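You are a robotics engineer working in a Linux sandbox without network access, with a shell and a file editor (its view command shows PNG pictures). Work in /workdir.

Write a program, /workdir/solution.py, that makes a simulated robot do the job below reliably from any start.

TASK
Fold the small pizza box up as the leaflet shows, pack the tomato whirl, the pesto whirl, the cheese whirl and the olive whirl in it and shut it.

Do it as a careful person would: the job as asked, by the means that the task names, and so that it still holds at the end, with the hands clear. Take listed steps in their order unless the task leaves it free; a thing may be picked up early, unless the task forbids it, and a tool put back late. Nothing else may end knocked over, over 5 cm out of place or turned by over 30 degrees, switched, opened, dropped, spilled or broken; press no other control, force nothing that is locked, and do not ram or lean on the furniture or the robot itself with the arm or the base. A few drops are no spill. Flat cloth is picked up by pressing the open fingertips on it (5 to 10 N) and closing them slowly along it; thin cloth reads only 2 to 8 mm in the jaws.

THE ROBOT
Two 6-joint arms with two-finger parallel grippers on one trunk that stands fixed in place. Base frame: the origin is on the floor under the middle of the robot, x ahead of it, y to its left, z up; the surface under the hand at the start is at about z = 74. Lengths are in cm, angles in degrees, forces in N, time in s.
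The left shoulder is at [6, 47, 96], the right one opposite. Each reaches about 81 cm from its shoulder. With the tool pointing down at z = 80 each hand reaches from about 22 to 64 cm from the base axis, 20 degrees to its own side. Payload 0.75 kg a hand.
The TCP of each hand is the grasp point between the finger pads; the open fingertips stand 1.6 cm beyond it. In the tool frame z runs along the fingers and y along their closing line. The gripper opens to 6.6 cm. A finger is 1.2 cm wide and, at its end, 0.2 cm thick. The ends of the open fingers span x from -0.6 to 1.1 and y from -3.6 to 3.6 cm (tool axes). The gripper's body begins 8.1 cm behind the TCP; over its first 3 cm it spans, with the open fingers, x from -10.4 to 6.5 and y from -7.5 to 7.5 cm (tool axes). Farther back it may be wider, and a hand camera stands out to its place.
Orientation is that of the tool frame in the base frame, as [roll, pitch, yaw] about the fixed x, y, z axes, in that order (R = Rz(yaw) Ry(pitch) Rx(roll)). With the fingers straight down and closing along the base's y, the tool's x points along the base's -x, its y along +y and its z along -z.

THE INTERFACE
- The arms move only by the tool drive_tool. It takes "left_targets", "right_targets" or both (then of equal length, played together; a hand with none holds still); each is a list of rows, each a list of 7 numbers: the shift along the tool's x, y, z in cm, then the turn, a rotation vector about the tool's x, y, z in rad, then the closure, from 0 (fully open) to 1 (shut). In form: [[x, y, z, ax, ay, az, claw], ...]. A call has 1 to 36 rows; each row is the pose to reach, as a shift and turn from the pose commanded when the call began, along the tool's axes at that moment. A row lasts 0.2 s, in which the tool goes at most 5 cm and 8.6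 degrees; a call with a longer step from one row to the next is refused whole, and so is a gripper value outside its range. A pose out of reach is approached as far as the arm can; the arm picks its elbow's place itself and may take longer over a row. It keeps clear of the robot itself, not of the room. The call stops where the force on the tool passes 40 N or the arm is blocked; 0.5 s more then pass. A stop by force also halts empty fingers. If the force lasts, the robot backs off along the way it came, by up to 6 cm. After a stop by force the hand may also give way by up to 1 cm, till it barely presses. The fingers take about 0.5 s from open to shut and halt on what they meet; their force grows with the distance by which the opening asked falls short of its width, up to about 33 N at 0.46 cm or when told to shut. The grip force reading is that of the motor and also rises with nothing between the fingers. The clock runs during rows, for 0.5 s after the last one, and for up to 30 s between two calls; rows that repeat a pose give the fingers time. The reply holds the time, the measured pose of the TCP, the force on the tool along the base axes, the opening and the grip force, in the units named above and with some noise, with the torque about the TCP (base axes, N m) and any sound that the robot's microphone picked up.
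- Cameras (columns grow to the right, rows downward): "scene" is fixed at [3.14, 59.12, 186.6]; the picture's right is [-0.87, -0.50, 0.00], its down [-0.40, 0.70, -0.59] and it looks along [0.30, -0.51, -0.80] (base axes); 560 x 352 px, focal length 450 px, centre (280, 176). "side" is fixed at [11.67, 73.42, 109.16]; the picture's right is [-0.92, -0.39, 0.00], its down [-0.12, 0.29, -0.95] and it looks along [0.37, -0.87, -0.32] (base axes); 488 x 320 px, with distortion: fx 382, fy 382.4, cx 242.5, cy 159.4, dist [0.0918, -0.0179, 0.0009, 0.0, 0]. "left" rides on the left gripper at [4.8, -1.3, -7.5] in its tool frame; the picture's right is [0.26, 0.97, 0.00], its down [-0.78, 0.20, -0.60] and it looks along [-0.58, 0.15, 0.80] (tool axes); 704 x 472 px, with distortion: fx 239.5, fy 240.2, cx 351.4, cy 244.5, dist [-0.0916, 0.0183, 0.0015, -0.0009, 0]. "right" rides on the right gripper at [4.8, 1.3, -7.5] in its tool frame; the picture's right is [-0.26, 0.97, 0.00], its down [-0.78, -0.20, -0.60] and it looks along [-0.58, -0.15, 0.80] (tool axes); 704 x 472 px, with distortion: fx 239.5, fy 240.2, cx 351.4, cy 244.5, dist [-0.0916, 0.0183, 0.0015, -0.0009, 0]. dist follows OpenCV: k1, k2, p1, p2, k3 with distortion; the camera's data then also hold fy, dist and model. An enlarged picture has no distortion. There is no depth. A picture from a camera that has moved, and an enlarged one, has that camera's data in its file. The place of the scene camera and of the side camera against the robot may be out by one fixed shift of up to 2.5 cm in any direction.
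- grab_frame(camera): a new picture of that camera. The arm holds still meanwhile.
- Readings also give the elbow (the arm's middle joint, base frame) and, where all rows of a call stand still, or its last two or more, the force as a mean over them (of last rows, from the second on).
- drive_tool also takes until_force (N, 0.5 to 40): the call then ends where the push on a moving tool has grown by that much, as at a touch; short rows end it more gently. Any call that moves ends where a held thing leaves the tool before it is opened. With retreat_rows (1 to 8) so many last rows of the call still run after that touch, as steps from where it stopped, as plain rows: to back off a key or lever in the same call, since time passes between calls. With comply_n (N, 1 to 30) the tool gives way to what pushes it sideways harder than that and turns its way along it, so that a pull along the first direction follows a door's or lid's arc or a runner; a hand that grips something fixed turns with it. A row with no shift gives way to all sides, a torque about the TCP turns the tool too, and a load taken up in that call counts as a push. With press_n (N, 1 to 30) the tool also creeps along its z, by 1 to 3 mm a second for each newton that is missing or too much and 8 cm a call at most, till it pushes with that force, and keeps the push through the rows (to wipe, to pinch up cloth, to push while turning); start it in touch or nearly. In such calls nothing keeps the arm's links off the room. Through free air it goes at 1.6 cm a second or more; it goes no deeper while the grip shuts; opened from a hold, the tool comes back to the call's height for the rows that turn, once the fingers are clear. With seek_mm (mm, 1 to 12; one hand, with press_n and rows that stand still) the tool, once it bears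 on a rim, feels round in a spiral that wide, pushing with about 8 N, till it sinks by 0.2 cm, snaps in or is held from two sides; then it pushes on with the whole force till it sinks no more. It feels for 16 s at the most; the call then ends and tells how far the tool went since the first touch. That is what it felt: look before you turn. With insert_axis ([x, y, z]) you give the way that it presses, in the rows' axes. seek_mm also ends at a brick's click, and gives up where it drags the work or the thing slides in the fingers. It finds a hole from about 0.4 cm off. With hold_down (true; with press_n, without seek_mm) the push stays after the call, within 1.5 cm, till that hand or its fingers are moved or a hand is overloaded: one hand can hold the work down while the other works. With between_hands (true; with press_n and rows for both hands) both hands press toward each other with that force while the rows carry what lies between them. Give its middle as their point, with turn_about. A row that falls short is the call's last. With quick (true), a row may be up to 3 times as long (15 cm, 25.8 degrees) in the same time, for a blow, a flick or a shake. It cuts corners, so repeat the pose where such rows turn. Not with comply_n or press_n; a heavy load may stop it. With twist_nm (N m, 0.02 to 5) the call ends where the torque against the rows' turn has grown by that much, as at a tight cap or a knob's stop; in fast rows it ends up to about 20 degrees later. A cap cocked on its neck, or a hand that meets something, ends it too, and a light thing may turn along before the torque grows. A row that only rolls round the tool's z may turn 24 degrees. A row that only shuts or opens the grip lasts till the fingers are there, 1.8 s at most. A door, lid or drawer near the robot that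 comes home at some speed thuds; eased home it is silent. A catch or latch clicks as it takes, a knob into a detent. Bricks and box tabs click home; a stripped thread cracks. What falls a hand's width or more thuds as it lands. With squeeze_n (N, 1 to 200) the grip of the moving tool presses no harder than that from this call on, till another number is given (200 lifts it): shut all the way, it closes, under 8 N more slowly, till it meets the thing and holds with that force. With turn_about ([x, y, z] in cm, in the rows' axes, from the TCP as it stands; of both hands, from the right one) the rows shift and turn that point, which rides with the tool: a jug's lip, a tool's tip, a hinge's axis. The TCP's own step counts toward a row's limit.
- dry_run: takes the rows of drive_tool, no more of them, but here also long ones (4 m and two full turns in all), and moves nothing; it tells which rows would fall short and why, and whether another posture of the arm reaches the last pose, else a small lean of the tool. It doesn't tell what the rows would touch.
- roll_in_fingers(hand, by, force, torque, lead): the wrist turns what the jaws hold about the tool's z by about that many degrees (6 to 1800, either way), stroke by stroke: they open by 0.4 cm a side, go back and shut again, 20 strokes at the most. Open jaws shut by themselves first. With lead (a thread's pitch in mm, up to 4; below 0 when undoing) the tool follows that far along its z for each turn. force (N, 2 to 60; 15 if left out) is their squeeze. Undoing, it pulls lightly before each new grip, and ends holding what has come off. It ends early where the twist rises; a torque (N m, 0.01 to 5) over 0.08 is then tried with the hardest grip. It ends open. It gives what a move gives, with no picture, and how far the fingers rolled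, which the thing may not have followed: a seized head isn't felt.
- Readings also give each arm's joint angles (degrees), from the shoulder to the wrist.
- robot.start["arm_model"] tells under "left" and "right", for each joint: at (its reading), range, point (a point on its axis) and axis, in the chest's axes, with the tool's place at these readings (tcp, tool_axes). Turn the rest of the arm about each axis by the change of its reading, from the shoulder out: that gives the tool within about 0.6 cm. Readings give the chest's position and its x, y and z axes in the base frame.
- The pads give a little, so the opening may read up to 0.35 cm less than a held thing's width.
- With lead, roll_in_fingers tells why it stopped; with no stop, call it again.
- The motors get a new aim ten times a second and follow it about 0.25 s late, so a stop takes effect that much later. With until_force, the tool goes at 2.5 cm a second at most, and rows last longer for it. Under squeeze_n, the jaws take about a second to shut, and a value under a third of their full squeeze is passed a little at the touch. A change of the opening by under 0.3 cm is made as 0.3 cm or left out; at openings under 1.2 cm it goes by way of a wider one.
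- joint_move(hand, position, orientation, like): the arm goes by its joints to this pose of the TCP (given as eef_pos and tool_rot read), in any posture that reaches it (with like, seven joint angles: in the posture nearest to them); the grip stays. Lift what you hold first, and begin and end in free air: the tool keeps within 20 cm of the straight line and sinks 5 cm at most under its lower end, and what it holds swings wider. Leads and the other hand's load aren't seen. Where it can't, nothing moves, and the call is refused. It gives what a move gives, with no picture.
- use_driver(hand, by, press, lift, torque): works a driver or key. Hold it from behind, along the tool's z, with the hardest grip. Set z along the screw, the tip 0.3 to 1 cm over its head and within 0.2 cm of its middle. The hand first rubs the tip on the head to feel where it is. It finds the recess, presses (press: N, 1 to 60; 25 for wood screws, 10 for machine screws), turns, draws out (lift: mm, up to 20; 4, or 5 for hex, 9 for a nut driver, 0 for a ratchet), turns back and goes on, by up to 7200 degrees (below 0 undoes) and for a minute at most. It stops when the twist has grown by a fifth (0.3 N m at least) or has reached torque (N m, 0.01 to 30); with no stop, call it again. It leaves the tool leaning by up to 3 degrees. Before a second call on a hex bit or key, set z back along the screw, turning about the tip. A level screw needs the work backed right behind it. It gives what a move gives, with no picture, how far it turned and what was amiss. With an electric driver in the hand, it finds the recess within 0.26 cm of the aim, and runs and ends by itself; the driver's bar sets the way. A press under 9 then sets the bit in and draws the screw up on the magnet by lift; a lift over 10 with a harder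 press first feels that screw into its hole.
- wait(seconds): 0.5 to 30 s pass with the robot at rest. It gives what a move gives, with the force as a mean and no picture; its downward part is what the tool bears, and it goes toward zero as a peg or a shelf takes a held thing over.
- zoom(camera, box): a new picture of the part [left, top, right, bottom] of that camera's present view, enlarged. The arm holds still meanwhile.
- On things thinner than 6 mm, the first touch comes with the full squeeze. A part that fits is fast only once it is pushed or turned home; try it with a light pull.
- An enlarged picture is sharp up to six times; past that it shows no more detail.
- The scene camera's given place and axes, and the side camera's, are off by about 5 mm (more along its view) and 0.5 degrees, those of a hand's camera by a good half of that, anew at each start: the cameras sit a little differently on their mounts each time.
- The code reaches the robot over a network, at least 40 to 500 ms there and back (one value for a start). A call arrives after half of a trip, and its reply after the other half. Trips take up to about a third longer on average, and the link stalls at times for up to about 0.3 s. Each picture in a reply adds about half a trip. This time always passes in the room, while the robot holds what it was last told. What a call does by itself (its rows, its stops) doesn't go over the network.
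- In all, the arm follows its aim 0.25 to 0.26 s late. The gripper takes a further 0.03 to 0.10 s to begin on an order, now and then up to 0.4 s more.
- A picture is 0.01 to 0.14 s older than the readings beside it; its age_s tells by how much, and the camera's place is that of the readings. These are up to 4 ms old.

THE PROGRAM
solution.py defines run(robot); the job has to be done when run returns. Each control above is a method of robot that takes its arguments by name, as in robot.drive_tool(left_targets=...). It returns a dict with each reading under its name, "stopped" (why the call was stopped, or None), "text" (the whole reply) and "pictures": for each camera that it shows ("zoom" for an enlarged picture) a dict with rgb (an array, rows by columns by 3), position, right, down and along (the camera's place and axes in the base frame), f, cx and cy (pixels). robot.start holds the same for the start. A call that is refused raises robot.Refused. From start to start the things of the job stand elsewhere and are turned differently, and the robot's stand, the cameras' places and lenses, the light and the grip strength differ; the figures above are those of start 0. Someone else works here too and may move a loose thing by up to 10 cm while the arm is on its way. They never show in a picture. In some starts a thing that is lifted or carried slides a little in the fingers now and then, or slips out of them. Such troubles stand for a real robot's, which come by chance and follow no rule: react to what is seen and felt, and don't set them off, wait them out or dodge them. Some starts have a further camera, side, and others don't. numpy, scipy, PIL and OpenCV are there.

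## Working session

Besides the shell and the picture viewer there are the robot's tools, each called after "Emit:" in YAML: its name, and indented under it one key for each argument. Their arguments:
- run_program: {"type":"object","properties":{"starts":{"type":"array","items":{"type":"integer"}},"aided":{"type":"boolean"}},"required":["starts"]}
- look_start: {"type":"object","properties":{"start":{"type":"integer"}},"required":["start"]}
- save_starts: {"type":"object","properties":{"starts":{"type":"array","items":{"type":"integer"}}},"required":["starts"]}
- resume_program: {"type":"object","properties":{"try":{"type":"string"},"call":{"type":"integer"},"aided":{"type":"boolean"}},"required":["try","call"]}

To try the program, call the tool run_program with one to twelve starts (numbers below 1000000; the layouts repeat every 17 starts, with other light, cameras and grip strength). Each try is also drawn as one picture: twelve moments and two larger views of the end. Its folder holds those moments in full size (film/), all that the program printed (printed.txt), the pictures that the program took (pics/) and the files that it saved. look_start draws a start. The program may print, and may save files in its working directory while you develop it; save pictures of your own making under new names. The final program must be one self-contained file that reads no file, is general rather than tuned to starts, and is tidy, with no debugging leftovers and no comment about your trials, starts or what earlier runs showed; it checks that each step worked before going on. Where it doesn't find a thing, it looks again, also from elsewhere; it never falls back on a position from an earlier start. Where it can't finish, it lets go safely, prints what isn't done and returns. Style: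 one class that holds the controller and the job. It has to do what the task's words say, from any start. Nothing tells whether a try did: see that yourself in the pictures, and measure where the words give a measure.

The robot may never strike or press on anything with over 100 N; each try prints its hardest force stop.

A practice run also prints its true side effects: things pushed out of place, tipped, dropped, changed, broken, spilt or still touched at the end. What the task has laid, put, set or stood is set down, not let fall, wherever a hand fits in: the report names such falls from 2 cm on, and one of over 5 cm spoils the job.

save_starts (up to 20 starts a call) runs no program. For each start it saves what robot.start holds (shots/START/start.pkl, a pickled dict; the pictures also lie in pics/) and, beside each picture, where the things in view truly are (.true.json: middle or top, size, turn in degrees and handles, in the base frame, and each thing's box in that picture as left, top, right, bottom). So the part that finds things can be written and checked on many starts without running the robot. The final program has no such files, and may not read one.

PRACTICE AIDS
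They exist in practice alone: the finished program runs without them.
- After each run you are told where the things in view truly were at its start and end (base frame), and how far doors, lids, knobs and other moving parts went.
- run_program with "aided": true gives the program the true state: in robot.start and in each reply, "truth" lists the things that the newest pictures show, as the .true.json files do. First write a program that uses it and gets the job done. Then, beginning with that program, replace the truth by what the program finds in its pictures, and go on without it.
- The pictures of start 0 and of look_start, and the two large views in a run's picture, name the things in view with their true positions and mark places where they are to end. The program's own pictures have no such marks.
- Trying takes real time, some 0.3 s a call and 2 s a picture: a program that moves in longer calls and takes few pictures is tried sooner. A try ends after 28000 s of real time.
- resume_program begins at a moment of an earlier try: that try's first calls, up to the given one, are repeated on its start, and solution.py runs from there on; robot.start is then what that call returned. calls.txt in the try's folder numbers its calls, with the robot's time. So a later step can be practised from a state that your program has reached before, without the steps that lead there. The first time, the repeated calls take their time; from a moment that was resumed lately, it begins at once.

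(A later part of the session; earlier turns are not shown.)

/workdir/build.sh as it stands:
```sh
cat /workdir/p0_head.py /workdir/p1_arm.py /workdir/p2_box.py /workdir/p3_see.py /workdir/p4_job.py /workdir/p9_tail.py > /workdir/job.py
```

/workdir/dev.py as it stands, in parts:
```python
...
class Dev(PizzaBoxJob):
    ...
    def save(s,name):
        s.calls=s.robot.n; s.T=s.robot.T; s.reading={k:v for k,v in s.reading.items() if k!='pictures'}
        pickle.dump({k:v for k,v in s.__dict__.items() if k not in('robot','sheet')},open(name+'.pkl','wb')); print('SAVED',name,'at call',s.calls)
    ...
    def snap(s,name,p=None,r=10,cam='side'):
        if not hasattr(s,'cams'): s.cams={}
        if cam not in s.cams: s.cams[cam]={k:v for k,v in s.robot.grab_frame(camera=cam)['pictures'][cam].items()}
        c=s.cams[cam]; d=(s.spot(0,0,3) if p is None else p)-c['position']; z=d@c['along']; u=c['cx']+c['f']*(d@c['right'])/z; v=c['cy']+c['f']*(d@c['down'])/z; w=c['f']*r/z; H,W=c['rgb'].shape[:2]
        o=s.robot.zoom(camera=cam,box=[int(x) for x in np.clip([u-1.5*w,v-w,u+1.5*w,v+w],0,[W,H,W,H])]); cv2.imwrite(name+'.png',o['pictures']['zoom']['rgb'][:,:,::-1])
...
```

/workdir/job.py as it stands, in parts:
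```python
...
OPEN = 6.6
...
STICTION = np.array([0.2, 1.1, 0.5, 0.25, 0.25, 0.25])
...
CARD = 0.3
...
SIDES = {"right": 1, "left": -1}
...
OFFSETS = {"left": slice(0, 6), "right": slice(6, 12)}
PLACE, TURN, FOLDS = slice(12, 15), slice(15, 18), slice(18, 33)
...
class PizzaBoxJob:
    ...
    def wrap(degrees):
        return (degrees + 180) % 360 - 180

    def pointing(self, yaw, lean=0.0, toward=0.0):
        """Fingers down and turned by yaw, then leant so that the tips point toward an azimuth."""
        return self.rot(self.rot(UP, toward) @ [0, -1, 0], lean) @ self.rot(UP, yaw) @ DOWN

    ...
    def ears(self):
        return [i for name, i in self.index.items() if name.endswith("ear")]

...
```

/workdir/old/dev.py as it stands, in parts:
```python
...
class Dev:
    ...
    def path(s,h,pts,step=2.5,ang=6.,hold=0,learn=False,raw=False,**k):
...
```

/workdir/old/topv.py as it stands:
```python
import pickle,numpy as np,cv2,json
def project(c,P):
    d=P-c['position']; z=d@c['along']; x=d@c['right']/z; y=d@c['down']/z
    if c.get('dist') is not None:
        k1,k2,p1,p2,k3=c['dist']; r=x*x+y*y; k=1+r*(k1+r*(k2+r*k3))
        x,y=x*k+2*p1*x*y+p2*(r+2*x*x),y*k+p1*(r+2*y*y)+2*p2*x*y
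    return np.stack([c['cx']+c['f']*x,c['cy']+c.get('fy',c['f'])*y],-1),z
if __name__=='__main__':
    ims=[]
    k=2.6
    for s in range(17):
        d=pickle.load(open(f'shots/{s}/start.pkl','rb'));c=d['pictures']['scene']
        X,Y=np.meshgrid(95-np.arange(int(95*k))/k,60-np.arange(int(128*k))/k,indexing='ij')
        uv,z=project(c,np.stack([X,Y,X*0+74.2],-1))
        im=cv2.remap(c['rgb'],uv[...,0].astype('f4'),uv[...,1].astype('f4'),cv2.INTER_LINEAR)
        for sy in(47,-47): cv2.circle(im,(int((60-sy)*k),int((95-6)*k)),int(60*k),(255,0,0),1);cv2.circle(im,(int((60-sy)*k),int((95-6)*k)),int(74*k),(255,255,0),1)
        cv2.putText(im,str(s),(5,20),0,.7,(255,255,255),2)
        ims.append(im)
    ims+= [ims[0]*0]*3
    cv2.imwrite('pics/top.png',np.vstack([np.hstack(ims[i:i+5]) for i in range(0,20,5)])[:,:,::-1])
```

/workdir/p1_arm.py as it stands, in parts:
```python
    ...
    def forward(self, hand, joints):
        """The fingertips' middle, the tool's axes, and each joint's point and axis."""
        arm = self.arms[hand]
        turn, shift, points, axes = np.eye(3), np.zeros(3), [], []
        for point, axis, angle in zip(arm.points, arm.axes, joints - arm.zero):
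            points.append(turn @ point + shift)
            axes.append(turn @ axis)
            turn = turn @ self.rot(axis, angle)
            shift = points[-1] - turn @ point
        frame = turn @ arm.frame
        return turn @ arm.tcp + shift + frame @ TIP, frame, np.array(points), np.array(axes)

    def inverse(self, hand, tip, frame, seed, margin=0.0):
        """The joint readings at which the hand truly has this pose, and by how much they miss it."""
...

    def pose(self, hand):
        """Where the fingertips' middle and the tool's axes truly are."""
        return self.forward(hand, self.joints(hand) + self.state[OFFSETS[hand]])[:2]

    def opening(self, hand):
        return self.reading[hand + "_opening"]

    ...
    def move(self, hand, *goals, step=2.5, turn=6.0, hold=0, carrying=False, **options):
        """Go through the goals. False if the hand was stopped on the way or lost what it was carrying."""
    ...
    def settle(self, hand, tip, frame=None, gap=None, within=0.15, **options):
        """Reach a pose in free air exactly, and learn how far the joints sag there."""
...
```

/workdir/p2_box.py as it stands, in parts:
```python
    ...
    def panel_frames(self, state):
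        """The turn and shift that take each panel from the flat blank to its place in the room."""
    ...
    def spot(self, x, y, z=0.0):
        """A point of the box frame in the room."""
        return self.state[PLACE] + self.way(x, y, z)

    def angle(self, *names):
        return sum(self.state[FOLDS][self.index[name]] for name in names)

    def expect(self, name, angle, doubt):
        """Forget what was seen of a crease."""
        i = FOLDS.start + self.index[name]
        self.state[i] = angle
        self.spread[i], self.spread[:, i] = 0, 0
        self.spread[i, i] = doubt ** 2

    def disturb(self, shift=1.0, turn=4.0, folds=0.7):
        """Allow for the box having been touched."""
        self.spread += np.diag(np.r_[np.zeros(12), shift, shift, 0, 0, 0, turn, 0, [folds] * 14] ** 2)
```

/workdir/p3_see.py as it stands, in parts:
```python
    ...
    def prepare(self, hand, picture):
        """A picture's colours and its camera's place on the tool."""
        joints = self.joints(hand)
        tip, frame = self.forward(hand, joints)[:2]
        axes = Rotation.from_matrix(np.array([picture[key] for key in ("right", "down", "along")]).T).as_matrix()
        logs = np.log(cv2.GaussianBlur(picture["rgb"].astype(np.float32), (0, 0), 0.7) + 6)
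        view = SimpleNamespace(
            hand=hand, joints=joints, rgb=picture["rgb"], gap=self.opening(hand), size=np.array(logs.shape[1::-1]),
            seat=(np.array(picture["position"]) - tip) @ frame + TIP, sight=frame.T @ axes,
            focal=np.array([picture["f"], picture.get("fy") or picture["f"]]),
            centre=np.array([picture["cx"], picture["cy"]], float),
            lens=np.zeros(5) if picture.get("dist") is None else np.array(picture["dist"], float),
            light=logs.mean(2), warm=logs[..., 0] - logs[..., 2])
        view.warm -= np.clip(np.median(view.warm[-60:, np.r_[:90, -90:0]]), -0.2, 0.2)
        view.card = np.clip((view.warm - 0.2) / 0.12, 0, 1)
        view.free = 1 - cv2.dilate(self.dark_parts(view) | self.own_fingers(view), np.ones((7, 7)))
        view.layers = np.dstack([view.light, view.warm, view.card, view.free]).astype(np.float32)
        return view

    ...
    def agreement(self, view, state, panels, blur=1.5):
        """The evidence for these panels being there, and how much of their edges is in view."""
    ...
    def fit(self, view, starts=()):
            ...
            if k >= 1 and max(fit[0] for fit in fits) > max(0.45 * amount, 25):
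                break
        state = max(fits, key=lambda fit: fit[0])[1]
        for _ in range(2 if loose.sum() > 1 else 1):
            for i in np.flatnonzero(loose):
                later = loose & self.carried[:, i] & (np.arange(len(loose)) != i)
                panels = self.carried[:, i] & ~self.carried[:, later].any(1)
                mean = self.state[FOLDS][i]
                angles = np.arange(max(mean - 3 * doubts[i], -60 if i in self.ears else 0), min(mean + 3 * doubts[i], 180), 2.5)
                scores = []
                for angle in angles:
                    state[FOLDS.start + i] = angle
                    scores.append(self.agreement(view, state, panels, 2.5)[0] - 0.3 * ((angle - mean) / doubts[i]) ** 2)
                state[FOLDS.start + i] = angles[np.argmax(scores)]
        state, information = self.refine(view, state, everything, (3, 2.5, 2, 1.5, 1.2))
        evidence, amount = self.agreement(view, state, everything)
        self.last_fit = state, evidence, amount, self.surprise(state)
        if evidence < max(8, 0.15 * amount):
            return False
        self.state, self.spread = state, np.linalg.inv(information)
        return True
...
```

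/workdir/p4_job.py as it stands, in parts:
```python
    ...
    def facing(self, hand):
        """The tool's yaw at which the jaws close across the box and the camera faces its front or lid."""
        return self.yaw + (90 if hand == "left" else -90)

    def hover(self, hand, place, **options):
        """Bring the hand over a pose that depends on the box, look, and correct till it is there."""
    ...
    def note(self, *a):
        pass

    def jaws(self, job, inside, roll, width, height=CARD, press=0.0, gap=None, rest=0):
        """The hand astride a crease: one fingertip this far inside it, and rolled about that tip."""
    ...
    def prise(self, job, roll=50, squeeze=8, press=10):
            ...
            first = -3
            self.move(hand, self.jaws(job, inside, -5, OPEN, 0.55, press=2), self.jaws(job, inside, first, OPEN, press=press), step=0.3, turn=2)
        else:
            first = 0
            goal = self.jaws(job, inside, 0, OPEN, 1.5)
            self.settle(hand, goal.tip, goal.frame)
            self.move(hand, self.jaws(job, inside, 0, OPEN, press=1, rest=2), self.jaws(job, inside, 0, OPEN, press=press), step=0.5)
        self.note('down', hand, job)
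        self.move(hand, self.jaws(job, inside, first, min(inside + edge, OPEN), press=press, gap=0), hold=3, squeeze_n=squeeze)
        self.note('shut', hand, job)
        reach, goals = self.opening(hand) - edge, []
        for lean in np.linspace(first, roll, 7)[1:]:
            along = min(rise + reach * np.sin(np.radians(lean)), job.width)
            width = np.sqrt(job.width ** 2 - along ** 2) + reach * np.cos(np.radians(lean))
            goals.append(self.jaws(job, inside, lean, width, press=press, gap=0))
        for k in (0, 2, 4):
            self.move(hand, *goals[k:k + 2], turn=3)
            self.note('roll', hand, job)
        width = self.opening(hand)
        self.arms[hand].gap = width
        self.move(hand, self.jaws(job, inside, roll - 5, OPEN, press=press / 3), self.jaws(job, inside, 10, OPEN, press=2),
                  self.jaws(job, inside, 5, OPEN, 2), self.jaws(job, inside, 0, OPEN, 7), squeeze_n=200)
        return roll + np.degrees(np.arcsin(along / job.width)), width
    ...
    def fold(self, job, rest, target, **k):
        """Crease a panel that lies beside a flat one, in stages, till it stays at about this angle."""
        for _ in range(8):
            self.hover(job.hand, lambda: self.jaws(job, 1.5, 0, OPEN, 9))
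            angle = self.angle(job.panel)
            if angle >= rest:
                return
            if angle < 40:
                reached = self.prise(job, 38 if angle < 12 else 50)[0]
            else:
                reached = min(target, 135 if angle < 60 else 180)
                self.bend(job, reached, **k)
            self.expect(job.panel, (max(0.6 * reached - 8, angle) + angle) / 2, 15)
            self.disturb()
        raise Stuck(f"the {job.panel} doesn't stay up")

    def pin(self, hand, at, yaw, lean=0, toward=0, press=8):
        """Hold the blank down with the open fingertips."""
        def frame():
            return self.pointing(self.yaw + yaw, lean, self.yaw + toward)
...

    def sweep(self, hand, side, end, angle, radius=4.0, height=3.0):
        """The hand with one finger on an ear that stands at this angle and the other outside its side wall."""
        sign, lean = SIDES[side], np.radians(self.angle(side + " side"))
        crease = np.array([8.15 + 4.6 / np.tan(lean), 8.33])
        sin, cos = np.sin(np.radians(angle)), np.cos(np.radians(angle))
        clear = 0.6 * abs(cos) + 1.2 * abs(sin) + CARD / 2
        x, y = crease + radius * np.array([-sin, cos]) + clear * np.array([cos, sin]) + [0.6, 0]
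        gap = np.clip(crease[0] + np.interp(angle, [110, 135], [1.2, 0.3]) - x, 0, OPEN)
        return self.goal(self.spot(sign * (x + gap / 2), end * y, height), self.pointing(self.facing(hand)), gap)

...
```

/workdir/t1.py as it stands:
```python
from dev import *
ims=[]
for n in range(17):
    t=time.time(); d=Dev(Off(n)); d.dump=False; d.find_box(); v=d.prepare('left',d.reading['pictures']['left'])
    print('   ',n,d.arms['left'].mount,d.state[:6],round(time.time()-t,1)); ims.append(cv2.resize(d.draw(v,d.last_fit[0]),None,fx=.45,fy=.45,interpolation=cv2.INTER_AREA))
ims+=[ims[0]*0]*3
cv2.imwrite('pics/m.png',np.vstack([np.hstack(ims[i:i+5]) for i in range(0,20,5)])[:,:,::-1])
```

View /workdir/pics/m.png

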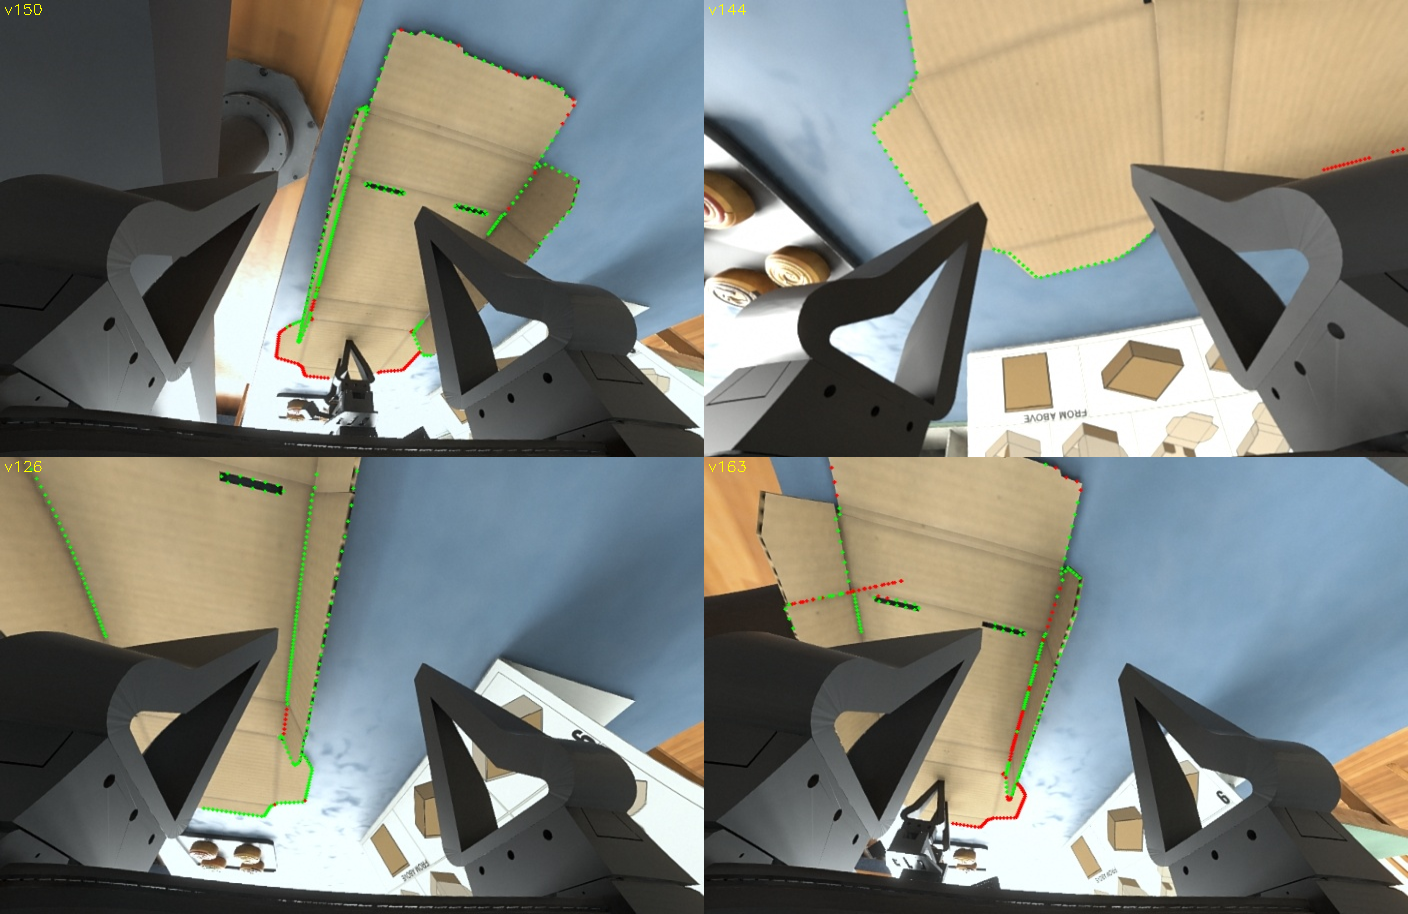

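```bash
cd /workdir
python3 - <<'E'
s=open('p3_see.py').read()
s=s.replace("view.card = np.clip((view.warm - 0.2) / 0.12, 0, 1)","view.card = np.clip((view.warm - np.interp(view.light, np.log([190, 230]), [0.2, 0.05])) / 0.12, 0, 1)")
s=s.replace("""                angles = np.arange(max(mean - 3 * doubts[i], -60 if i in self.ears else 0), min(mean + 3 * doubts[i], 180), 2.5)
""","""                angles = np.arange(-40 if i in self.ears else 0, min(mean + 4 * doubts[i], 180), 2.5)
""")
s=s.replace("scores.append(self.agreement(view, state, panels, 2.5)[0] - 0.3 * ((angle - mean) / doubts[i]) ** 2)","""odd = np.log1p(((angle - mean) / doubts[i]) ** 2)
                    scores.append(self.agreement(view, state, panels, 2.5)[0] - 0.5 * odd)""")
open('p3_see.py','w').write(s)

s=open('p1_arm.py').read()
s=s.replace('''    def pose(self, hand):''','''    def posture(self, hand, goal):
        """Joint angles for a pose, found afresh, and by how much they miss it."""
        arm = self.arms[hand]
        seed = np.array([0.0, 20, 70, 0, 85, 0])
        bearing = [np.degrees(np.arctan2(*(point - arm.points[0])[1::-1]))
                   for point in (self.forward(hand, seed)[0], goal.tip - 20 * goal.frame[:, 2])]
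        seed[0] = np.sign(arm.axes[0, 2]) * self.wrap(bearing[1] - bearing[0])
        return min((self.inverse(hand, goal.tip, goal.frame, seed + [0, 0, 0, 0, 0, roll], 3) for roll in (0, 110, -110)),
                   key=lambda found: round(found[1], 1))

    def strain(self, hand, goals):
        """How awkward a path is: the worst miss, and else how near the wrist comes to the end of its roll."""
        joints, worst = self.posture(hand, goals[0])[0], 0
        for goal in goals:
            joints, miss = self.inverse(hand, goal.tip, goal.frame, joints, 3)
            worst = max(worst, 100 * miss + abs(joints[5]))
        return worst

    def pose(self, hand):''')
s=s.replace('''        arm = self.arms[hand]
        for _ in range(3):
            if not self.move(hand, self.goal(tip, frame, gap), **options):
                return False
''','''        arm, goals = self.arms[hand], []
        if frame is not None:
            change = self.posture(hand, self.goal(tip, frame))[0] - arm.aim
            start, count = self.pose(hand)[0], int(abs(change[5]) / 60)
            for part in np.arange(1, count + 1) / (count + 1):
                midway = self.forward(hand, arm.aim + part * change + self.state[OFFSETS[hand]])[1]
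                goals.append(self.goal(start + part * (tip - start), midway))
        for _ in range(3):
            if not self.move(hand, *goals, self.goal(tip, frame, gap), turn=8, **options):
                return False
            goals = []
''')
open('p1_arm.py','w').write(s)

s=open('p2_box.py').read()
s=s.replace('''    def angle(self, *names):''','''    def placed(self, name, flat, angles=()):
        """Where a point of a panel is, and how the panel is turned, were these creases at these angles."""
        state = self.state.copy()
        for crease, angle in dict(angles).items():
            state[FOLDS.start + self.index[crease]] = angle
        turns, shifts = self.panel_frames(state)
        turn = turns[self.index[name]]
        return turn @ [*flat, CARD / 2] + shifts[self.index[name]], turn

    def angle(self, *names):''')
open('p2_box.py','w').write(s)

s=open('p4_job.py').read()
s=s.replace("goals.append(self.jaws(job, inside, lean, width, press=press, gap=0))","goals.append(self.jaws(job, inside, lean, width, press=press, gap=width - 0.5))")
s=s.replace("press=press, gap=0), hold=3, squeeze_n=squeeze)","press=press, gap=0), hold=3, squeeze_n=squeeze)\n        self.arms[hand].gap = self.opening(hand) - 0.5")
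s=s.replace("if angle < 40:","if angle < 45:")
a=s.index('    def sweep(')
s=s[:a]+'''    def fork(self, side, end, flip, angle, gap, lift=0.0):
        """The jaws round an ear from above, with the ear at this angle."""
        sign, name = SIDES[side], f"{side} {'back' if end > 0 else 'front'} ear"
        point, turn = self.placed(name, (sign * (10.6 + lift), end * 12.6), {name: angle})
        along, across = -sign * turn[:, 0], flip * turn[:, 2]
        return self.goal(point, np.c_[np.cross(across, along), across, along], gap)

    def fold_ear(self, hand, side, end, target=146):
        name = f"{side} {'back' if end > 0 else 'front'} ear"
        flip = min((1, -1), key=lambda flip: self.strain(hand, [self.fork(side, end, flip, angle, 0) for angle in (0, 50, 100, 150)]))
        self.hover(hand, lambda: self.fork(side, end, flip, self.angle(name), OPEN, 8))
        first = self.angle(name)
        goal = self.fork(side, end, flip, first, 3, 4)
        self.settle(hand, goal.tip, goal.frame, goal.gap)
        self.move(hand, self.fork(side, end, flip, first, 3), self.fork(side, end, flip, first, 0.6), step=1, hold=3)
        self.note('fork', hand)
        goals = [self.fork(side, end, flip, angle, 0.6) for angle in np.linspace(first, target, 18)]
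        for k in range(0, 18, 3):
            self.move(hand, *goals[k:k + 3], hold=1)
            self.note('ear', hand)
        rest = 0.6 * (target - 12)
        self.move(hand, *[self.fork(side, end, flip, angle, 0.6) for angle in np.linspace(target, rest, 8)],
                  self.fork(side, end, flip, rest, 2.5), self.goal(rest=2), self.fork(side, end, flip, rest, 2.5, 8))
        self.expect(name, rest, 20)
        self.disturb(0.3, 1, 3)
'''
open('p4_job.py','w').write(s)
E
sh build.sh
cat > solution.py <<'E'
import sys
sys.path.insert(0,'/workdir')
from dev import *
@guard
def run(robot):
    d=Dev(robot,'025_start7/sright.pkl')
    job=SimpleNamespace(hand='left',panel='left side',at=(-8.15,-2),outer=1,width=5.1)
    d.fold(job,76,148)
    d.save('sides')
    d.pin('right',(0,22),180)
    d.save('pin')
    for side in SIDES:
        d.fold_ear('left',side,-1)
    d.hover('left',lambda:d.goal(d.spot(0,-10,12),d.pointing(d.facing('left')),OPEN))
    d.save('ears'); d.snap('ears',r=14)
E
python3 t1.py | tail -20
```

```text
 0 look l ok 65/113 s0 box 40.7,7.6,182 err(-0.4,-0.2,-1) 
    7 [ 0.42  0.04 -0.63 -0.07 -0.   -0.04] [-0.   -0.04  0.04  0.53  0.57 -0.02] 1.0
 0 look l ok 54/105 s1 box 43.9,9.8,170 err(0.8,-1.5,-4) 
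    8 [ 0.13 -0.29 -0.03  0.23  0.03 -0.25] [ 0.   -0.11 -0.24  2.6  -1.62  0.03] 1.0
 0 look l ok 55/107 s1 box 42.8,6.4,182 err(-1.5,-0.2,1) 
    9 [ 0.36 -0.   -0.23  0.13  0.07 -0.2 ] [-0.   -0.38  0.1   1.46  2.65 -0.06] 1.0
 0 look l ok 60/105 s0 box 35.9,14.3,181 err(0.8,-0.2,-2) 
    10 [-0.19  0.17 -0.22  0.17  0.01 -0.3 ] [ 0.   -0.03 -0.16  0.73 -1.34 -0.03] 1.0
 0 look l ok 30/114 s1 box 49.1,10.8,178 err(-0.5,1.0,3) 
    11 [ 0.06  0.09  0.06 -0.06  0.04  0.  ] [ 0.02 -0.11  0.07 -1.66  1.14  0.09] 1.1
 0 look l ok 54/99 s1 box 49.2,20.9,173 err(-0.2,0.5,1) 
    12 [ 0.08  0.03  0.3   0.    0.03 -0.01] [ 0.03 -0.16 -0.11 -1.42 -0.22  0.04] 0.9
 0 look l ok 67/138 s2 box 32.3,10.3,198 err(-0.9,-0.6,-2) 
    13 [ 0.17 -0.08  0.15  0.06  0.07 -0.04] [-0.01 -0.17  0.01  3.13  0.97 -0.16] 0.9
 0 look l ok 62/111 s0 box 33.0,11.6,161 err(-0.1,0.4,0) 
    14 [ 0.2   0.19 -0.56  0.12 -0.   -0.29] [-0.01  0.    0.03 -0.6   0.28  0.03] 1.0
 0 look l ok 31/110 s2 box 30.6,18.8,252 err(-0.4,-0.5,0) 
    15 [-0.11  0.02  0.18  0.07 -0.08 -0.02] [ 0.02 -0.14 -0.09  2.1   0.16 -0.16] 1.2
 0 look l ok 66/136 s0 box 34.7,9.5,174 err(-0.9,-0.2,1) 
    16 [-0.15  0.21  0.11  0.01 -0.05 -0.06] [-0.01 -0.2  -0.03  1.02  0.75 -0.03] 1.0
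```

Emit:
resume_program:
  try: "025_start7"
  call: 78
  aided: true

```text
start 7: the program ran to its end; ended at 363 s after 123 calls; force stops 0; side effects: wj box lid is still touched; picture: runs/028_start7/film.png
truly, at the start (base frame, cm): small pizza box middle [41.1, 7.8, 74.1], turned -177.0 degrees; tomato whirl middle [35.7, -35.6, 75.5], turned -81.0 degrees; small pizza box inside top [41.1, 7.7, 74.3], turned -177.0 degrees; pesto whirl middle [37.1, -44.1, 75.5], turned -11.0 degrees; cheese whirl middle [44.2, -34.2, 75.5], turned 59.0 degrees; olive whirl middle [45.6, -42.7, 75.5], turned 129.0 degrees; small pizza box right back ear middle [31.0, -3.9, 74.1], turned to 0.0 degrees (shut 90.0, open 0.0); small pizza box right side middle [30.4, 7.3, 74.1], turned to -0.0 degrees (shut 90.0, open 0.0); small pizza box back wall middle [41.7, -3.4, 74.1], turned to -0.0 degrees (shut 90.0, open 0.0); small pizza box right lid wing middle [32.6, -14.9, 74.1], turned to 0.0 degrees (shut 90.0, open 0.0); small pizza box lid middle [42.2, -14.1, 74.1], turned to 0.0 degrees (shut 90.0, open 0.0); small pizza box right front ear middle [29.8, 18.5, 74.1], turned to -0.0 degrees (shut 90.0, open 0.0); small pizza box left back ear middle [52.4, -2.8, 74.1], turned to 0.0 degrees (shut 90.0, open 0.0); small pizza box front wall middle [40.5, 19.0, 74.1], turned to -0.0 degrees (shut 90.0, open 0.0); small pizza box left side middle [51.8, 8.4, 74.1], turned to -0.0 degrees (shut 90.0, open 0.0); small baking tray middle [40.7, -39.2, 74.5], turned -81.0 degrees
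truly, at the end (base frame, cm): small pizza box middle [36.5, 14.6, 74.2], turned -174.0 degrees; tomato whirl middle [35.7, -35.6, 75.5], turned -81.0 degrees; small pizza box inside top [36.6, 14.5, 74.3], turned -174.0 degrees; pesto whirl middle [37.1, -44.1, 75.5], turned -11.0 degrees; cheese whirl middle [44.2, -34.2, 75.5], turned 59.0 degrees; olive whirl middle [45.6, -42.7, 75.5], turned 129.0 degrees; small pizza box lid middle [38.9, -7.2, 74.1], turned to 0.0 degrees (shut 90.0, open 0.0); small pizza box left lid wing middle [48.6, -6.4, 74.2], turned to 0.2 degrees (shut 90.0, open 0.0); small pizza box lid flap middle [40.1, -17.3, 74.1], turned to 0.2 degrees (shut 90.0, open 0.0); small pizza box right lid wing middle [29.4, -8.5, 74.1], turned to 0.2 degrees (shut 90.0, open 0.0); small pizza box back wall middle [37.8, 3.5, 74.1], turned to -0.0 degrees (shut 90.0, open 0.0); small pizza box right front ear middle [29.5, 23.0, 77.4], turned to 75.3 degrees (shut 90.0, open 0.0); small pizza box left front ear middle [41.7, 24.2, 77.4], turned to 77.0 degrees (shut 90.0, open 0.0); small pizza box front wall middle [35.3, 25.8, 74.2], turned to 0.1 degrees (shut 90.0, open 0.0); small pizza box wall top middle [35.0, 28.7, 74.2], turned to -0.1 degrees (shut 90.0, open 0.0); small pizza box left back ear middle [46.6, 4.5, 76.6], turned to 0.0 degrees (shut 90.0, open 0.0)
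truly, parts that move: small pizza box right back ear turns from 90 (shut) to 0 (open) degrees: 0 at the start, 0 to 0.2 on the way, 0.2 at the end; small pizza box right side turns from 90 (shut) to 0 (open) degrees: -0 at the start, -0 to 83.3 on the way, 74.1 at the end; small pizza box back wall turns from 90 (shut) to 0 (open) degrees: -0 at the start, -0.2 to 0.8 on the way, -0 at the end; small pizza box right lid wing turns from 90 (shut) to 0 (open) degrees: 0 at the start, 0 to 0.2 on the way, 0.2 at the end; small pizza box lid turns from 90 (shut) to 0 (open) degrees: 0 at the start, 0 to 0.1 on the way, 0 at the end; small pizza box right front ear turns from 90 (shut) to 0 (open) degrees: -0 at the start, -0 to 143.5 on the way, 75.3 at the end; small pizza box left back ear turns from 90 (shut) to 0 (open) degrees: 0 at the start, -5.6 to 0.5 on the way, 0 at the end; small pizza box front wall turns from 90 (shut) to 0 (open) degrees: -0 at the start, -0 to 0.2 on the way, 0.1 at the end
```

```bash
cd /workdir; ./lg
```

```text
/workdir/runs/028_start7/
 80 look l ok 35/92 s1 box 41.9,15.0,181 err(-0.4,-0.4,0) 
   84 touch l at [-10.5   -2.17   0.43] err [-0.07 -0.17  0.03] w 6.46/6.6 gf 0 F [15 -9 18] | 42.3,15.4,181  rs=79
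   85 down l at [-10.26  -2.15   0.16] err [-0.41 -0.15  0.03] w 6.54/6.6 gf 0 F [ 21 -12  25] | 42.3,15.4,181  rs=79
   86 shut l at [-10.13  -2.12   0.26] err [-0.29 -0.12  0.13] w 6.25/5.8 gf 7 F [ 0  3 24] | 42.3,15.4,181  rs=79
   87 roll l at [-9.81 -2.25  0.99] err [-0.2  -0.25  0.12] w 6.15/5.7 gf 9 F [ 19 -10  11] | 42.1,15.4,182  rs=79 ls=17
   88 roll l at [-9.36 -2.29  1.62] err [-0.02 -0.29  0.06] w 5.99/5.6 gf 5 F [ 17 -10   9] | 42.0,15.4,182  rs=79 ls=33
   89 roll l at [-8.58 -2.3   2.02] err [ 0.31 -0.3  -0.11] w 5.24/5.5 gf 0 F [ 7 -3  8] | 41.4,15.4,182  rs=79 ls=20
 92 look l ok 29/89 s3 box 40.7,15.0,182 err(-0.4,-0.3,-0) ls=20/20
   96 down l at [-10.19  -2.18   0.38] err [-0.06 -0.18  0.08] w 6.6/6.6 gf 0 F [ 12 -10  29] | 41.1,15.3,182  rs=79 ls=20
   97 shut l at [-9.83 -2.21  0.39] err [ 0.05 -0.21  0.09] w 5.95/5.5 gf 7 F [10 -9 13] | 41.1,15.3,182  rs=79 ls=20
   98 roll l at [-9.68 -2.13  1.33] err [-0.05 -0.13  0.2 ] w 5.59/5.3 gf 6 F [ 13 -10  11] | 41.1,15.3,182  rs=79 ls=41
   99 roll l at [-9.22 -2.31  1.96] err [-0.08 -0.31  0.14] w 5.2/5.0 gf 2 F [ 15 -11   7] | 41.0,15.3,182  rs=79 ls=60
   100 roll l at [-8.72 -2.32  2.4 ] err [-0.22 -0.32  0.11] w 4.72/4.7 gf 4 F [10 -7 18] | 40.9,15.3,183  rs=79 ls=76
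 103 look l ok 31/98 s1 box 40.1,15.1,182 err(-0.5,-0.4,0) ls=34/36
   107 down l at [-9.69 -2.01  0.51] err [-0.1  -0.01  0.21] w 6.6/6.6 gf 1 F [-15  10  25] | 40.7,15.4,182  rs=78 ls=36
   108 shut l at [-9.32 -1.99  0.43] err [0.02 0.01 0.13] w 5.92/5.4 gf 6 F [ 2 -3 14] | 40.7,15.4,182  rs=78 ls=36
   109 roll l at [-8.97 -2.02  1.16] err [ 0.01 -0.02  0.06] w 5.25/5.1 gf 4 F [ 7 -6 13] | 40.7,15.4,182  rs=78 ls=61
   110 roll l at [-8.61 -2.03  1.79] err [-0.22 -0.03  0.11] w 4.57/4.5 gf 0 F [ 7 -6  9] | 40.7,15.4,182  rs=78 ls=82
   111 roll l at [-7.95 -2.07  1.97] err [-0.29 -0.07  0.03] w 3.57/3.8 gf 0 F [ 3  0 22] | 40.5,15.4,183  rs=78 ls=104
 114 look l ok 25/95 s1 box 39.7,15.1,182 err(-0.7,-0.3,0) ls=49/53
   117 down l at [-8.81 -2.11  0.46] err [ 0.1  -0.11  0.16] w 6.6/6.6 gf 0 F [ 3 -2 21] | 40.5,15.4,182  rs=78 ls=53
   118 bend l at [-8.27 -2.15  0.53] err [-0.25 -0.15  0.2 ] w 4.88/4.8 gf 0 F [ 14 -11   7] | 40.7,15.3,182  rs=78 ls=64
   119 bend l at [-7.93 -2.18  1.22] err [-0.31 -0.18  0.22] w 4.27/4.2 gf 0 F [11 -9  6] | 40.7,15.3,182  rs=78 ls=88
   120 bend l at [-7.35 -2.33  1.59] err [-0.38 -0.33  0.24] w 3.34/3.4 gf 0 F [ 7 -2  8] | 40.3,15.3,183  rs=78 ls=107
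   121 bend l at [-7.04 -2.4   1.16] err [-0.72 -0.4   0.27] w 1.68/1.8 gf 0 F [10 -3 14] | 39.7,15.2,183  rs=78 ls=119
 124 look l ok 30/91 s2 box 38.6,14.8,184 err(-0.5,-0.4,-0) ls=61/64
 126 look l ok 23/93 s0 box 38.6,14.8,184 err(-0.5,-0.4,-0) 
   130 down l at [-7.76 -2.08  0.4 ] err [ 0.21 -0.08  0.1 ] w 6.6/6.6 gf 0 F [-13   9  22] | 39.2,15.2,183  rs=78 ls=64
   131 bend l at [-7.51 -2.04  0.99] err [-0.16 -0.04  0.17] w 5.55/5.4 gf 2 F [ 8 -8  7] | 39.5,15.1,183  rs=78 ls=77
   132 bend l at [-7.16 -2.16  1.65] err [-0.47 -0.16  0.21] w 4.74/4.6 gf 0 F [ 6 -9  4] | 39.5,15.1,183  rs=78 ls=99
   133 bend l at [-6.77 -2.24  1.5 ] err [-0.88 -0.24  0.18] w 3.15/3.2 gf 0 F [ 5 -2 14] | 38.0,14.8,185  rs=78 ls=104
   134 bend l at [-6.46 -2.28  1.11] err [-1.05 -0.28  0.18] w 1.73/1.9 gf 0 F [10 -4 12] | 38.0,14.8,185  rs=78 ls=118
 138 look l ok 30/87 s4 box 36.9,14.4,185 err(-0.5,-0.4,0) ls=64/66
 140 look l ok 27/95 s0 box 36.9,14.4,185 err(-0.5,-0.4,0) 
   142 down l at [-7.67 -2.13  0.44] err [ 0.13 -0.13  0.14] w 6.6/6.6 gf 1 F [ 1 -1 24] | 37.4,14.8,185  rs=78 ls=66
   143 bend l at [-7.16 -2.09  1.08] err [ 0.05 -0.09  0.17] w 5.63/5.6 gf 0 F [ 11 -10   6] | 37.5,14.8,185  rs=78 ls=79
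   144 bend l at [-6.51 -2.23  1.62] err [ 0.03 -0.23  0.12] w 4.66/4.7 gf 0 F [ 7 -8  3] | 37.5,14.7,185  rs=78 ls=103
   145 bend l at [-5.96 -2.19  1.54] err [-0.21 -0.19  0.2 ] w 3.09/3.2 gf 0 F [ 3  1 16] | 37.3,14.7,186  rs=78 ls=122
   146 bend l at [-5.78 -2.22  1.26] err [-0.5  -0.22  0.31] w 2.1/2.0 gf 2 F [ 8 -6 13] | 37.2,14.7,186  rs=78 lbe=-3 ls=136 lfe=-3
 149 look l ok 30/94 s1 box 36.3,14.2,186 err(-0.5,-0.5,-0) ls=72/75
   153 down l at [-7.16 -2.09  0.48] err [-0.07 -0.09  0.17] w 6.6/6.6 gf 1 F [ 3 -4 21] | 36.8,14.6,186  rs=78 ls=75
   154 bend l at [-6.76 -2.14  1.05] err [-0.2  -0.14  0.16] w 5.75/5.7 gf 0 F [ 8 -8  7] | 37.0,14.6,186  rs=78 ls=83
   155 bend l at [-6.16 -2.19  1.6 ] err [-0.23 -0.19  0.15] w 4.82/4.8 gf 0 F [ 6 -6  5] | 37.0,14.6,186  rs=78 ls=105
   156 bend l at [-5.62 -2.23  1.57] err [-0.45 -0.23  0.12] w 3.39/3.6 gf 0 F [ 3 -3 13] | 37.0,14.6,186  rs=78 ls=126
   !! 157 ['stopped in row 5 (left hand): the held thing left the tool; the commanded pose is now the measured one']
   158 bend l at [-5.43 -2.22  1.35] err [-0.7  -0.22  0.26] w 2.42/2.4 gf 5 F [ 8 -5 12] | 37.0,14.6,186  rs=78 lbe=-6 ls=139 lfe=-6
 161 look l ok 32/93 s0 box 36.0,14.1,186 err(-0.5,-0.5,0) ls=77/80
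SAVED sides at call 161
 164 look r ok 25/44 s1 box 36.0,14.2,186 err(-0.5,-0.4,0) 
   167 pin r at [ 0.06 22.09  0.54] err [0.06 0.09 0.24] w 6.6/6.6 gf 0 F [-10 -12  26] | 36.5,14.6,186  ls=80
SAVED pin at call 167
 170 look l ok 37/136 s3 box 36.2,14.3,186 err(-0.3,-0.3,0) 
   174 fork l at [  8.37 -12.06   3.37] err [-0.19  0.54  0.81] w 0.63/0.6 gf 0 F [ 0 -4  6] | 36.5,14.6,186  rs=78 rfe=4
   175 ear l at [  7.35 -12.01   3.54] err [0.03 0.39 0.75] w 0.65/0.6 gf 1 F [-9  9  2] | 36.5,14.6,186  rs=81 rfe=17
   176 ear l at [  5.75 -11.1    3.85] err [0.04 0.34 0.77] w 0.65/0.6 gf 0 F [-7  9  3] | 36.5,14.6,186 1 rs=83 rfe=42
   177 ear l at [ 4.68 -9.6   4.11] err [0.01 0.27 0.85] w 0.65/0.6 gf 0 F [-8 10  2] | 36.5,14.6,186 1 rs=83 rfe=69
   178 ear l at [ 4.56 -7.72  4.21] err [0.16 0.27 0.89] w 0.65/0.6 gf 0 F [-7  9  3] | 36.5,14.6,186 1 rs=82 rfe=96
   179 ear l at [ 5.01 -5.94  4.16] err [0.05 0.24 0.95] w 0.64/0.6 gf 1 F [-7 11  2] | 36.5,14.6,186  rs=80 rfe=121
   180 ear l at [ 6.16 -4.44  3.94] err [-0.08  0.35  0.95] w 0.64/0.6 gf 0 F [-4  8  3] | 36.5,14.6,186  rs=76 rfe=144
 184 look l ok 51/131 s0 box 36.2,14.3,186 err(-0.3,-0.3,-0) rfe=75
   188 fork l at [ -9.06 -12.63   2.71] err [-0.34 -0.03  0.18] w 0.66/0.6 gf 0 F [ 4 -2  5] | 36.5,14.6,186  ls=77 lfe=-3
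   189 ear l at [ -8.   -12.42   3.05] err [-0.51  0.    0.23] w 0.67/0.6 gf 1 F [15 -6 -6] | 36.5,14.6,186  ls=77 lfe=10
   190 ear l at [ -6.39 -11.44   3.47] err [-0.52  0.03  0.29] w 0.68/0.6 gf 0 F [15 -7 -6] | 36.5,14.6,186  ls=78 lfe=36
   191 ear l at [-5.43 -9.91  3.76] err [-0.61 -0.02  0.34] w 0.67/0.6 gf 1 F [-4  4 -5] | 36.5,14.6,186  ls=77 lfe=64
   192 ear l at [-5.07 -8.04  3.88] err [-0.53 -0.03  0.4 ] w 0.67/0.6 gf 0 F [-13   9   2] | 36.5,14.6,186  ls=76 lfe=93
   193 ear l at [-5.54 -6.25  3.79] err [-0.45 -0.06  0.43] w 0.67/0.6 gf 0 F [-14   9   2] | 36.5,14.6,186  rfe=75 ls=76 lfe=120
   194 ear l at [-6.89 -4.84  3.46] err [-0.53 -0.05  0.39] w 0.67/0.6 gf 0 F [-16  10   3] | 36.5,14.6,186  rfe=75 ls=73 lfe=147
 199 look l ok 50/142 s2 box 36.2,14.4,186 err(-0.3,-0.2,0) lfe=77/77
SAVED ears at call 199
```

```bash
cd /workdir
cat > solution.py <<'E'
import sys
sys.path.insert(0,'/workdir')
from dev import *
import job as J
@guard
def run(robot):
    d=Dev(robot); J.STICTION[:]=0
    for h,p,yaw in (('left',(33,16,88),-90),('left',(50,14,86),-90),('right',(42,-12,88),90)):
        a=d.arms[h]; d.settle(h,np.array(p,float),d.pointing(yaw)); a.sag[:]=0
        q0=a.aim.copy(); out=[]
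        for sg in ([1,1,1,1,1,1],[1,-1,1,-1,1,-1]):
          for k in (1,-1,1,-1):
            gs=[]
            for f in ((-.5,0,.5,1) if k else ()):
                t,R=d.forward(h,q0+k*f*3*np.array(sg))[:2]; gs.append(d.goal(t,R))
            d.move(h,*gs); out.append((a.aim-d.joints(h)))
          o=np.array(out[-4:]); print(h,p,'stic',(o[0]+o[2]-o[1]-o[3])/4*sg,'sag',o.mean(0),'rep',np.abs(o[0]-o[2]).max().round(2))
        d.move(h,d.goal(np.array(p)+[-5,15 if h=='left' else -15,12]))
E
```

```text
(no output)
```

Emit:
run_program:
  starts: [7,24]

```text
start 7: the program ran to its end; ended at 72 s after 34 calls; force stops 0; side effects: none; picture: runs/029_start7/film.png
truly, at the start (base frame, cm): small pizza box middle [41.1, 7.8, 74.1], turned -177.0 degrees; tomato whirl middle [35.7, -35.6, 75.5], turned -81.0 degrees; small pizza box inside top [41.1, 7.7, 74.3], turned -177.0 degrees; pesto whirl middle [37.1, -44.1, 75.5], turned -11.0 degrees; cheese whirl middle [44.2, -34.2, 75.5], turned 59.0 degrees; olive whirl middle [45.6, -42.7, 75.5], turned 129.0 degrees; small pizza box right back ear middle [31.0, -3.9, 74.1], turned to 0.0 degrees (shut 90.0, open 0.0); small pizza box right side middle [30.4, 7.3, 74.1], turned to -0.0 degrees (shut 90.0, open 0.0); small pizza box back wall middle [41.7, -3.4, 74.1], turned to -0.0 degrees (shut 90.0, open 0.0); small pizza box right lid wing middle [32.6, -14.9, 74.1], turned to 0.0 degrees (shut 90.0, open 0.0); small pizza box lid middle [42.2, -14.1, 74.1], turned to 0.0 degrees (shut 90.0, open 0.0); small pizza box right front ear middle [29.8, 18.5, 74.1], turned to -0.0 degrees (shut 90.0, open 0.0); small pizza box left back ear middle [52.4, -2.8, 74.1], turned to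 0.0 degrees (shut 90.0, open 0.0); small pizza box front wall middle [40.5, 19.0, 74.1], turned to -0.0 degrees (shut 90.0, open 0.0); small pizza box left side middle [51.8, 8.4, 74.1], turned to -0.0 degrees (shut 90.0, open 0.0); small baking tray middle [40.7, -39.2, 74.5], turned -81.0 degrees
truly, at the end (base frame, cm): small pizza box middle [41.1, 7.8, 74.1], turned -177.0 degrees; tomato whirl middle [35.7, -35.6, 75.5], turned -81.0 degrees; small pizza box inside top [41.1, 7.7, 74.3], turned -177.0 degrees; pesto whirl middle [37.1, -44.1, 75.5], turned -11.0 degrees; cheese whirl middle [44.2, -34.2, 75.5], turned 59.0 degrees; olive whirl middle [45.6, -42.7, 75.5], turned 129.0 degrees; small pizza box inner wall middle [40.2, 24.8, 74.1], turned to -0.0 degrees (shut 90.0, open 0.0); small pizza box wall top middle [40.4, 21.9, 74.1], turned to -0.0 degrees (shut 90.0, open 0.0); small pizza box front wall middle [40.5, 19.0, 74.1], turned to -0.0 degrees (shut 90.0, open 0.0); small pizza box lid flap middle [42.8, -24.3, 74.1], turned to 0.0 degrees (shut 90.0, open 0.0); small pizza box left front ear middle [51.2, 19.6, 74.1], turned to -0.0 degrees (shut 90.0, open 0.0); small pizza box right lid wing middle [32.6, -14.9, 74.1], turned to 0.0 degrees (shut 90.0, open 0.0); small baking tray middle [40.7, -39.2, 74.5], turned -81.0 degrees; small pizza box lid middle [42.2, -14.1, 74.1], turned to 0.0 degrees (shut 90.0, open 0.0); small pizza box right front ear middle [29.8, 18.5, 74.1], turned to -0.0 degrees (shut 90.0, open 0.0); small pizza box left lid wing middle [51.9, -13.9, 74.1], turned to 0.0 degrees (shut 90.0, open 0.0)
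truly, parts that move: small pizza box right back ear turns from 90 (shut) to 0 (open) degrees: 0 at the start, 0 to 0 on the way, 0 at the end; small pizza box right side turns from 90 (shut) to 0 (open) degrees: -0 at the start, -0 to -0 on the way, -0 at the end; small pizza box back wall turns from 90 (shut) to 0 (open) degrees: -0 at the start, -0 to -0 on the way, -0 at the end; small pizza box right lid wing turns from 90 (shut) to 0 (open) degrees: 0 at the start, 0 to 0 on the way, 0 at the end; small pizza box lid turns from 90 (shut) to 0 (open) degrees: 0 at the start, 0 to 0 on the way, 0 at the end; small pizza box right front ear turns from 90 (shut) to 0 (open) degrees: -0 at the start, -0 to -0 on the way, -0 at the end; small pizza box left back ear turns from 90 (shut) to 0 (open) degrees: 0 at the start, 0 to 0 on the way, 0 at the end; small pizza box front wall turns from 90 (shut) to 0 (open) degrees: -0 at the start, -0 to -0 on the way, -0 at the end

start 24: the program ran to its end; ended at 70 s after 33 calls; force stops 0; side effects: none; picture: runs/029_start24/film.png
truly, at the start (base frame, cm): small pizza box middle [41.1, 7.8, 74.1], turned -177.0 degrees; tomato whirl middle [35.7, -35.6, 75.5], turned -81.0 degrees; small pizza box inside top [41.1, 7.7, 74.3], turned -177.0 degrees; pesto whirl middle [37.1, -44.1, 75.5], turned -11.0 degrees; cheese whirl middle [44.2, -34.2, 75.5], turned 59.0 degrees; olive whirl middle [45.6, -42.7, 75.5], turned 129.0 degrees; small pizza box right back ear middle [31.0, -3.9, 74.1], turned to 0.0 degrees (shut 90.0, open 0.0); small pizza box right side middle [30.4, 7.3, 74.1], turned to -0.0 degrees (shut 90.0, open 0.0); small pizza box right lid wing middle [32.6, -14.9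, 74.1], turned to 0.0 degrees (shut 90.0, open 0.0); small pizza box back wall middle [41.7, -3.4, 74.1], turned to -0.0 degrees (shut 90.0, open 0.0); small pizza box lid middle [42.2, -14.1, 74.1], turned to 0.0 degrees (shut 90.0, open 0.0); small baking tray middle [40.7, -39.2, 74.5], turned -81.0 degrees; small pizza box right front ear middle [29.8, 18.5, 74.1], turned to -0.0 degrees (shut 90.0, open 0.0); small pizza box left back ear middle [52.4, -2.8, 74.1], turned to 0.0 degrees (shut 90.0, open 0.0); small pizza box lid flap middle [42.8, -24.3, 74.1], turned to 0.0 degrees (shut 90.0, open 0.0); small pizza box left lid wing middle [51.9, -13.9, 74.1], turned to 0.0 degrees (shut 90.0, open 0.0)
truly, at the end (base frame, cm): small pizza box middle [41.1, 7.8, 74.1], turned -177.0 degrees; tomato whirl middle [35.7, -35.6, 75.5], turned -81.0 degrees; small pizza box inside top [41.1, 7.7, 74.3], turned -177.0 degrees; pesto whirl middle [37.1, -44.1, 75.5], turned -11.0 degrees; cheese whirl middle [44.2, -34.2, 75.5], turned 59.0 degrees; olive whirl middle [45.6, -42.7, 75.5], turned 129.0 degrees; small pizza box inner wall middle [40.2, 24.8, 74.1], turned to -0.0 degrees (shut 90.0, open 0.0); small pizza box wall top middle [40.4, 21.9, 74.1], turned to -0.0 degrees (shut 90.0, open 0.0); small pizza box front wall middle [40.5, 19.0, 74.1], turned to -0.0 degrees (shut 90.0, open 0.0); small pizza box left front ear middle [51.2, 19.6, 74.1], turned to -0.0 degrees (shut 90.0, open 0.0); small pizza box lid flap middle [42.8, -24.3, 74.1], turned to 0.0 degrees (shut 90.0, open 0.0); small pizza box right lid wing middle [32.6, -14.9, 74.1], turned to 0.0 degrees (shut 90.0, open 0.0); small baking tray middle [40.7, -39.2, 74.5], turned -81.0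 degrees; small pizza box lid middle [42.2, -14.1, 74.1], turned to 0.0 degrees (shut 90.0, open 0.0); small pizza box right front ear middle [29.8, 18.5, 74.1], turned to -0.0 degrees (shut 90.0, open 0.0); small pizza box left side middle [51.8, 8.4, 74.1], turned to -0.0 degrees (shut 90.0, open 0.0)
truly, parts that move: small pizza box right back ear turns from 90 (shut) to 0 (open) degrees: 0 at the start, 0 to 0 on the way, 0 at the end; small pizza box right side turns from 90 (shut) to 0 (open) degrees: -0 at the start, -0 to -0 on the way, -0 at the end; small pizza box right lid wing turns from 90 (shut) to 0 (open) degrees: 0 at the start, 0 to 0 on the way, 0 at the end; small pizza box back wall turns from 90 (shut) to 0 (open) degrees: -0 at the start, -0 to -0 on the way, -0 at the end; small pizza box lid turns from 90 (shut) to 0 (open) degrees: 0 at the start, 0 to 0 on the way, 0 at the end; small pizza box right front ear turns from 90 (shut) to 0 (open) degrees: -0 at the start, -0 to -0 on the way, -0 at the end; small pizza box left back ear turns from 90 (shut) to 0 (open) degrees: 0 at the start, 0 to 0 on the way, 0 at the end; small pizza box lid flap turns from 90 (shut) to 0 (open) degrees: 0 at the start, 0 to 0 on the way, 0 at the end
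```

```bash
cd /workdir; ./lg 2; ./lg
```

```text
/workdir/runs/029_start24/
left (33, 16, 88) stic [0.17 1.15 0.47 0.28 0.25 0.1 ] sag [ 0.04 -0.17  0.79 -0.21 -1.52  0.28] rep 0.3
left (33, 16, 88) stic [0.17 1.05 0.62 0.23 0.3  0.05] sag [ 0.14 -0.02  0.54 -0.21 -1.37  0.38] rep 0.3
left (50, 14, 86) stic [0.12 1.45 0.32 0.2  0.28 0.07] sag [-0.01 -1.32  1.42 -0.29 -1.58  0.05] rep 0.6
left (50, 14, 86) stic [0.15 1.2  0.42 0.15 0.45 0.05] sag [ 0.02 -1.27  1.47 -0.34 -1.76  0.18] rep 0.3
right (42, -12, 88) stic [0.15 1.33 0.35 0.3  0.28 0.12] sag [-0.05 -1.41  0.17  0.47 -0.42 -0.17] rep 0.3
right (42, -12, 88) stic [0.17 1.32 0.4  0.3  0.38 0.27] sag [-0.03 -1.31  0.17  0.42 -0.52 -0.07] rep 0.6
/workdir/runs/029_start7/
left (33, 16, 88) stic [ 0.1   1.45  0.15  0.2   0.4  -0.  ] sag [ 0.11 -0.33  0.83 -0.18 -1.52  0.28] rep 0.2
left (33, 16, 88) stic [0.27 1.05 0.6  0.25 0.3  0.12] sag [ 0.09 -0.28  0.63 -0.18 -1.32  0.21] rep 0.2
left (50, 14, 86) stic [0.1  1.53 0.1  0.2  0.33 0.02] sag [ 0.01 -1.36  1.38 -0.28 -1.74  0.3 ] rep 0.2
left (50, 14, 86) stic [ 0.2   1.1   0.27  0.25  0.33 -0.03] sag [ 0.01 -1.29  1.35 -0.23 -1.39  0.05] rep 0.5
right (42, -12, 88) stic [0.1  1.35 0.32 0.23 0.28 0.02] sag [-0.   -1.1   0.21  0.24 -0.43 -0.01] rep 0.3
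right (42, -12, 88) stic [0.2  1.22 0.45 0.28 0.25 0.1 ] sag [-0.05 -0.88 -0.12  0.29 -0.36  0.02] rep 0.2
```

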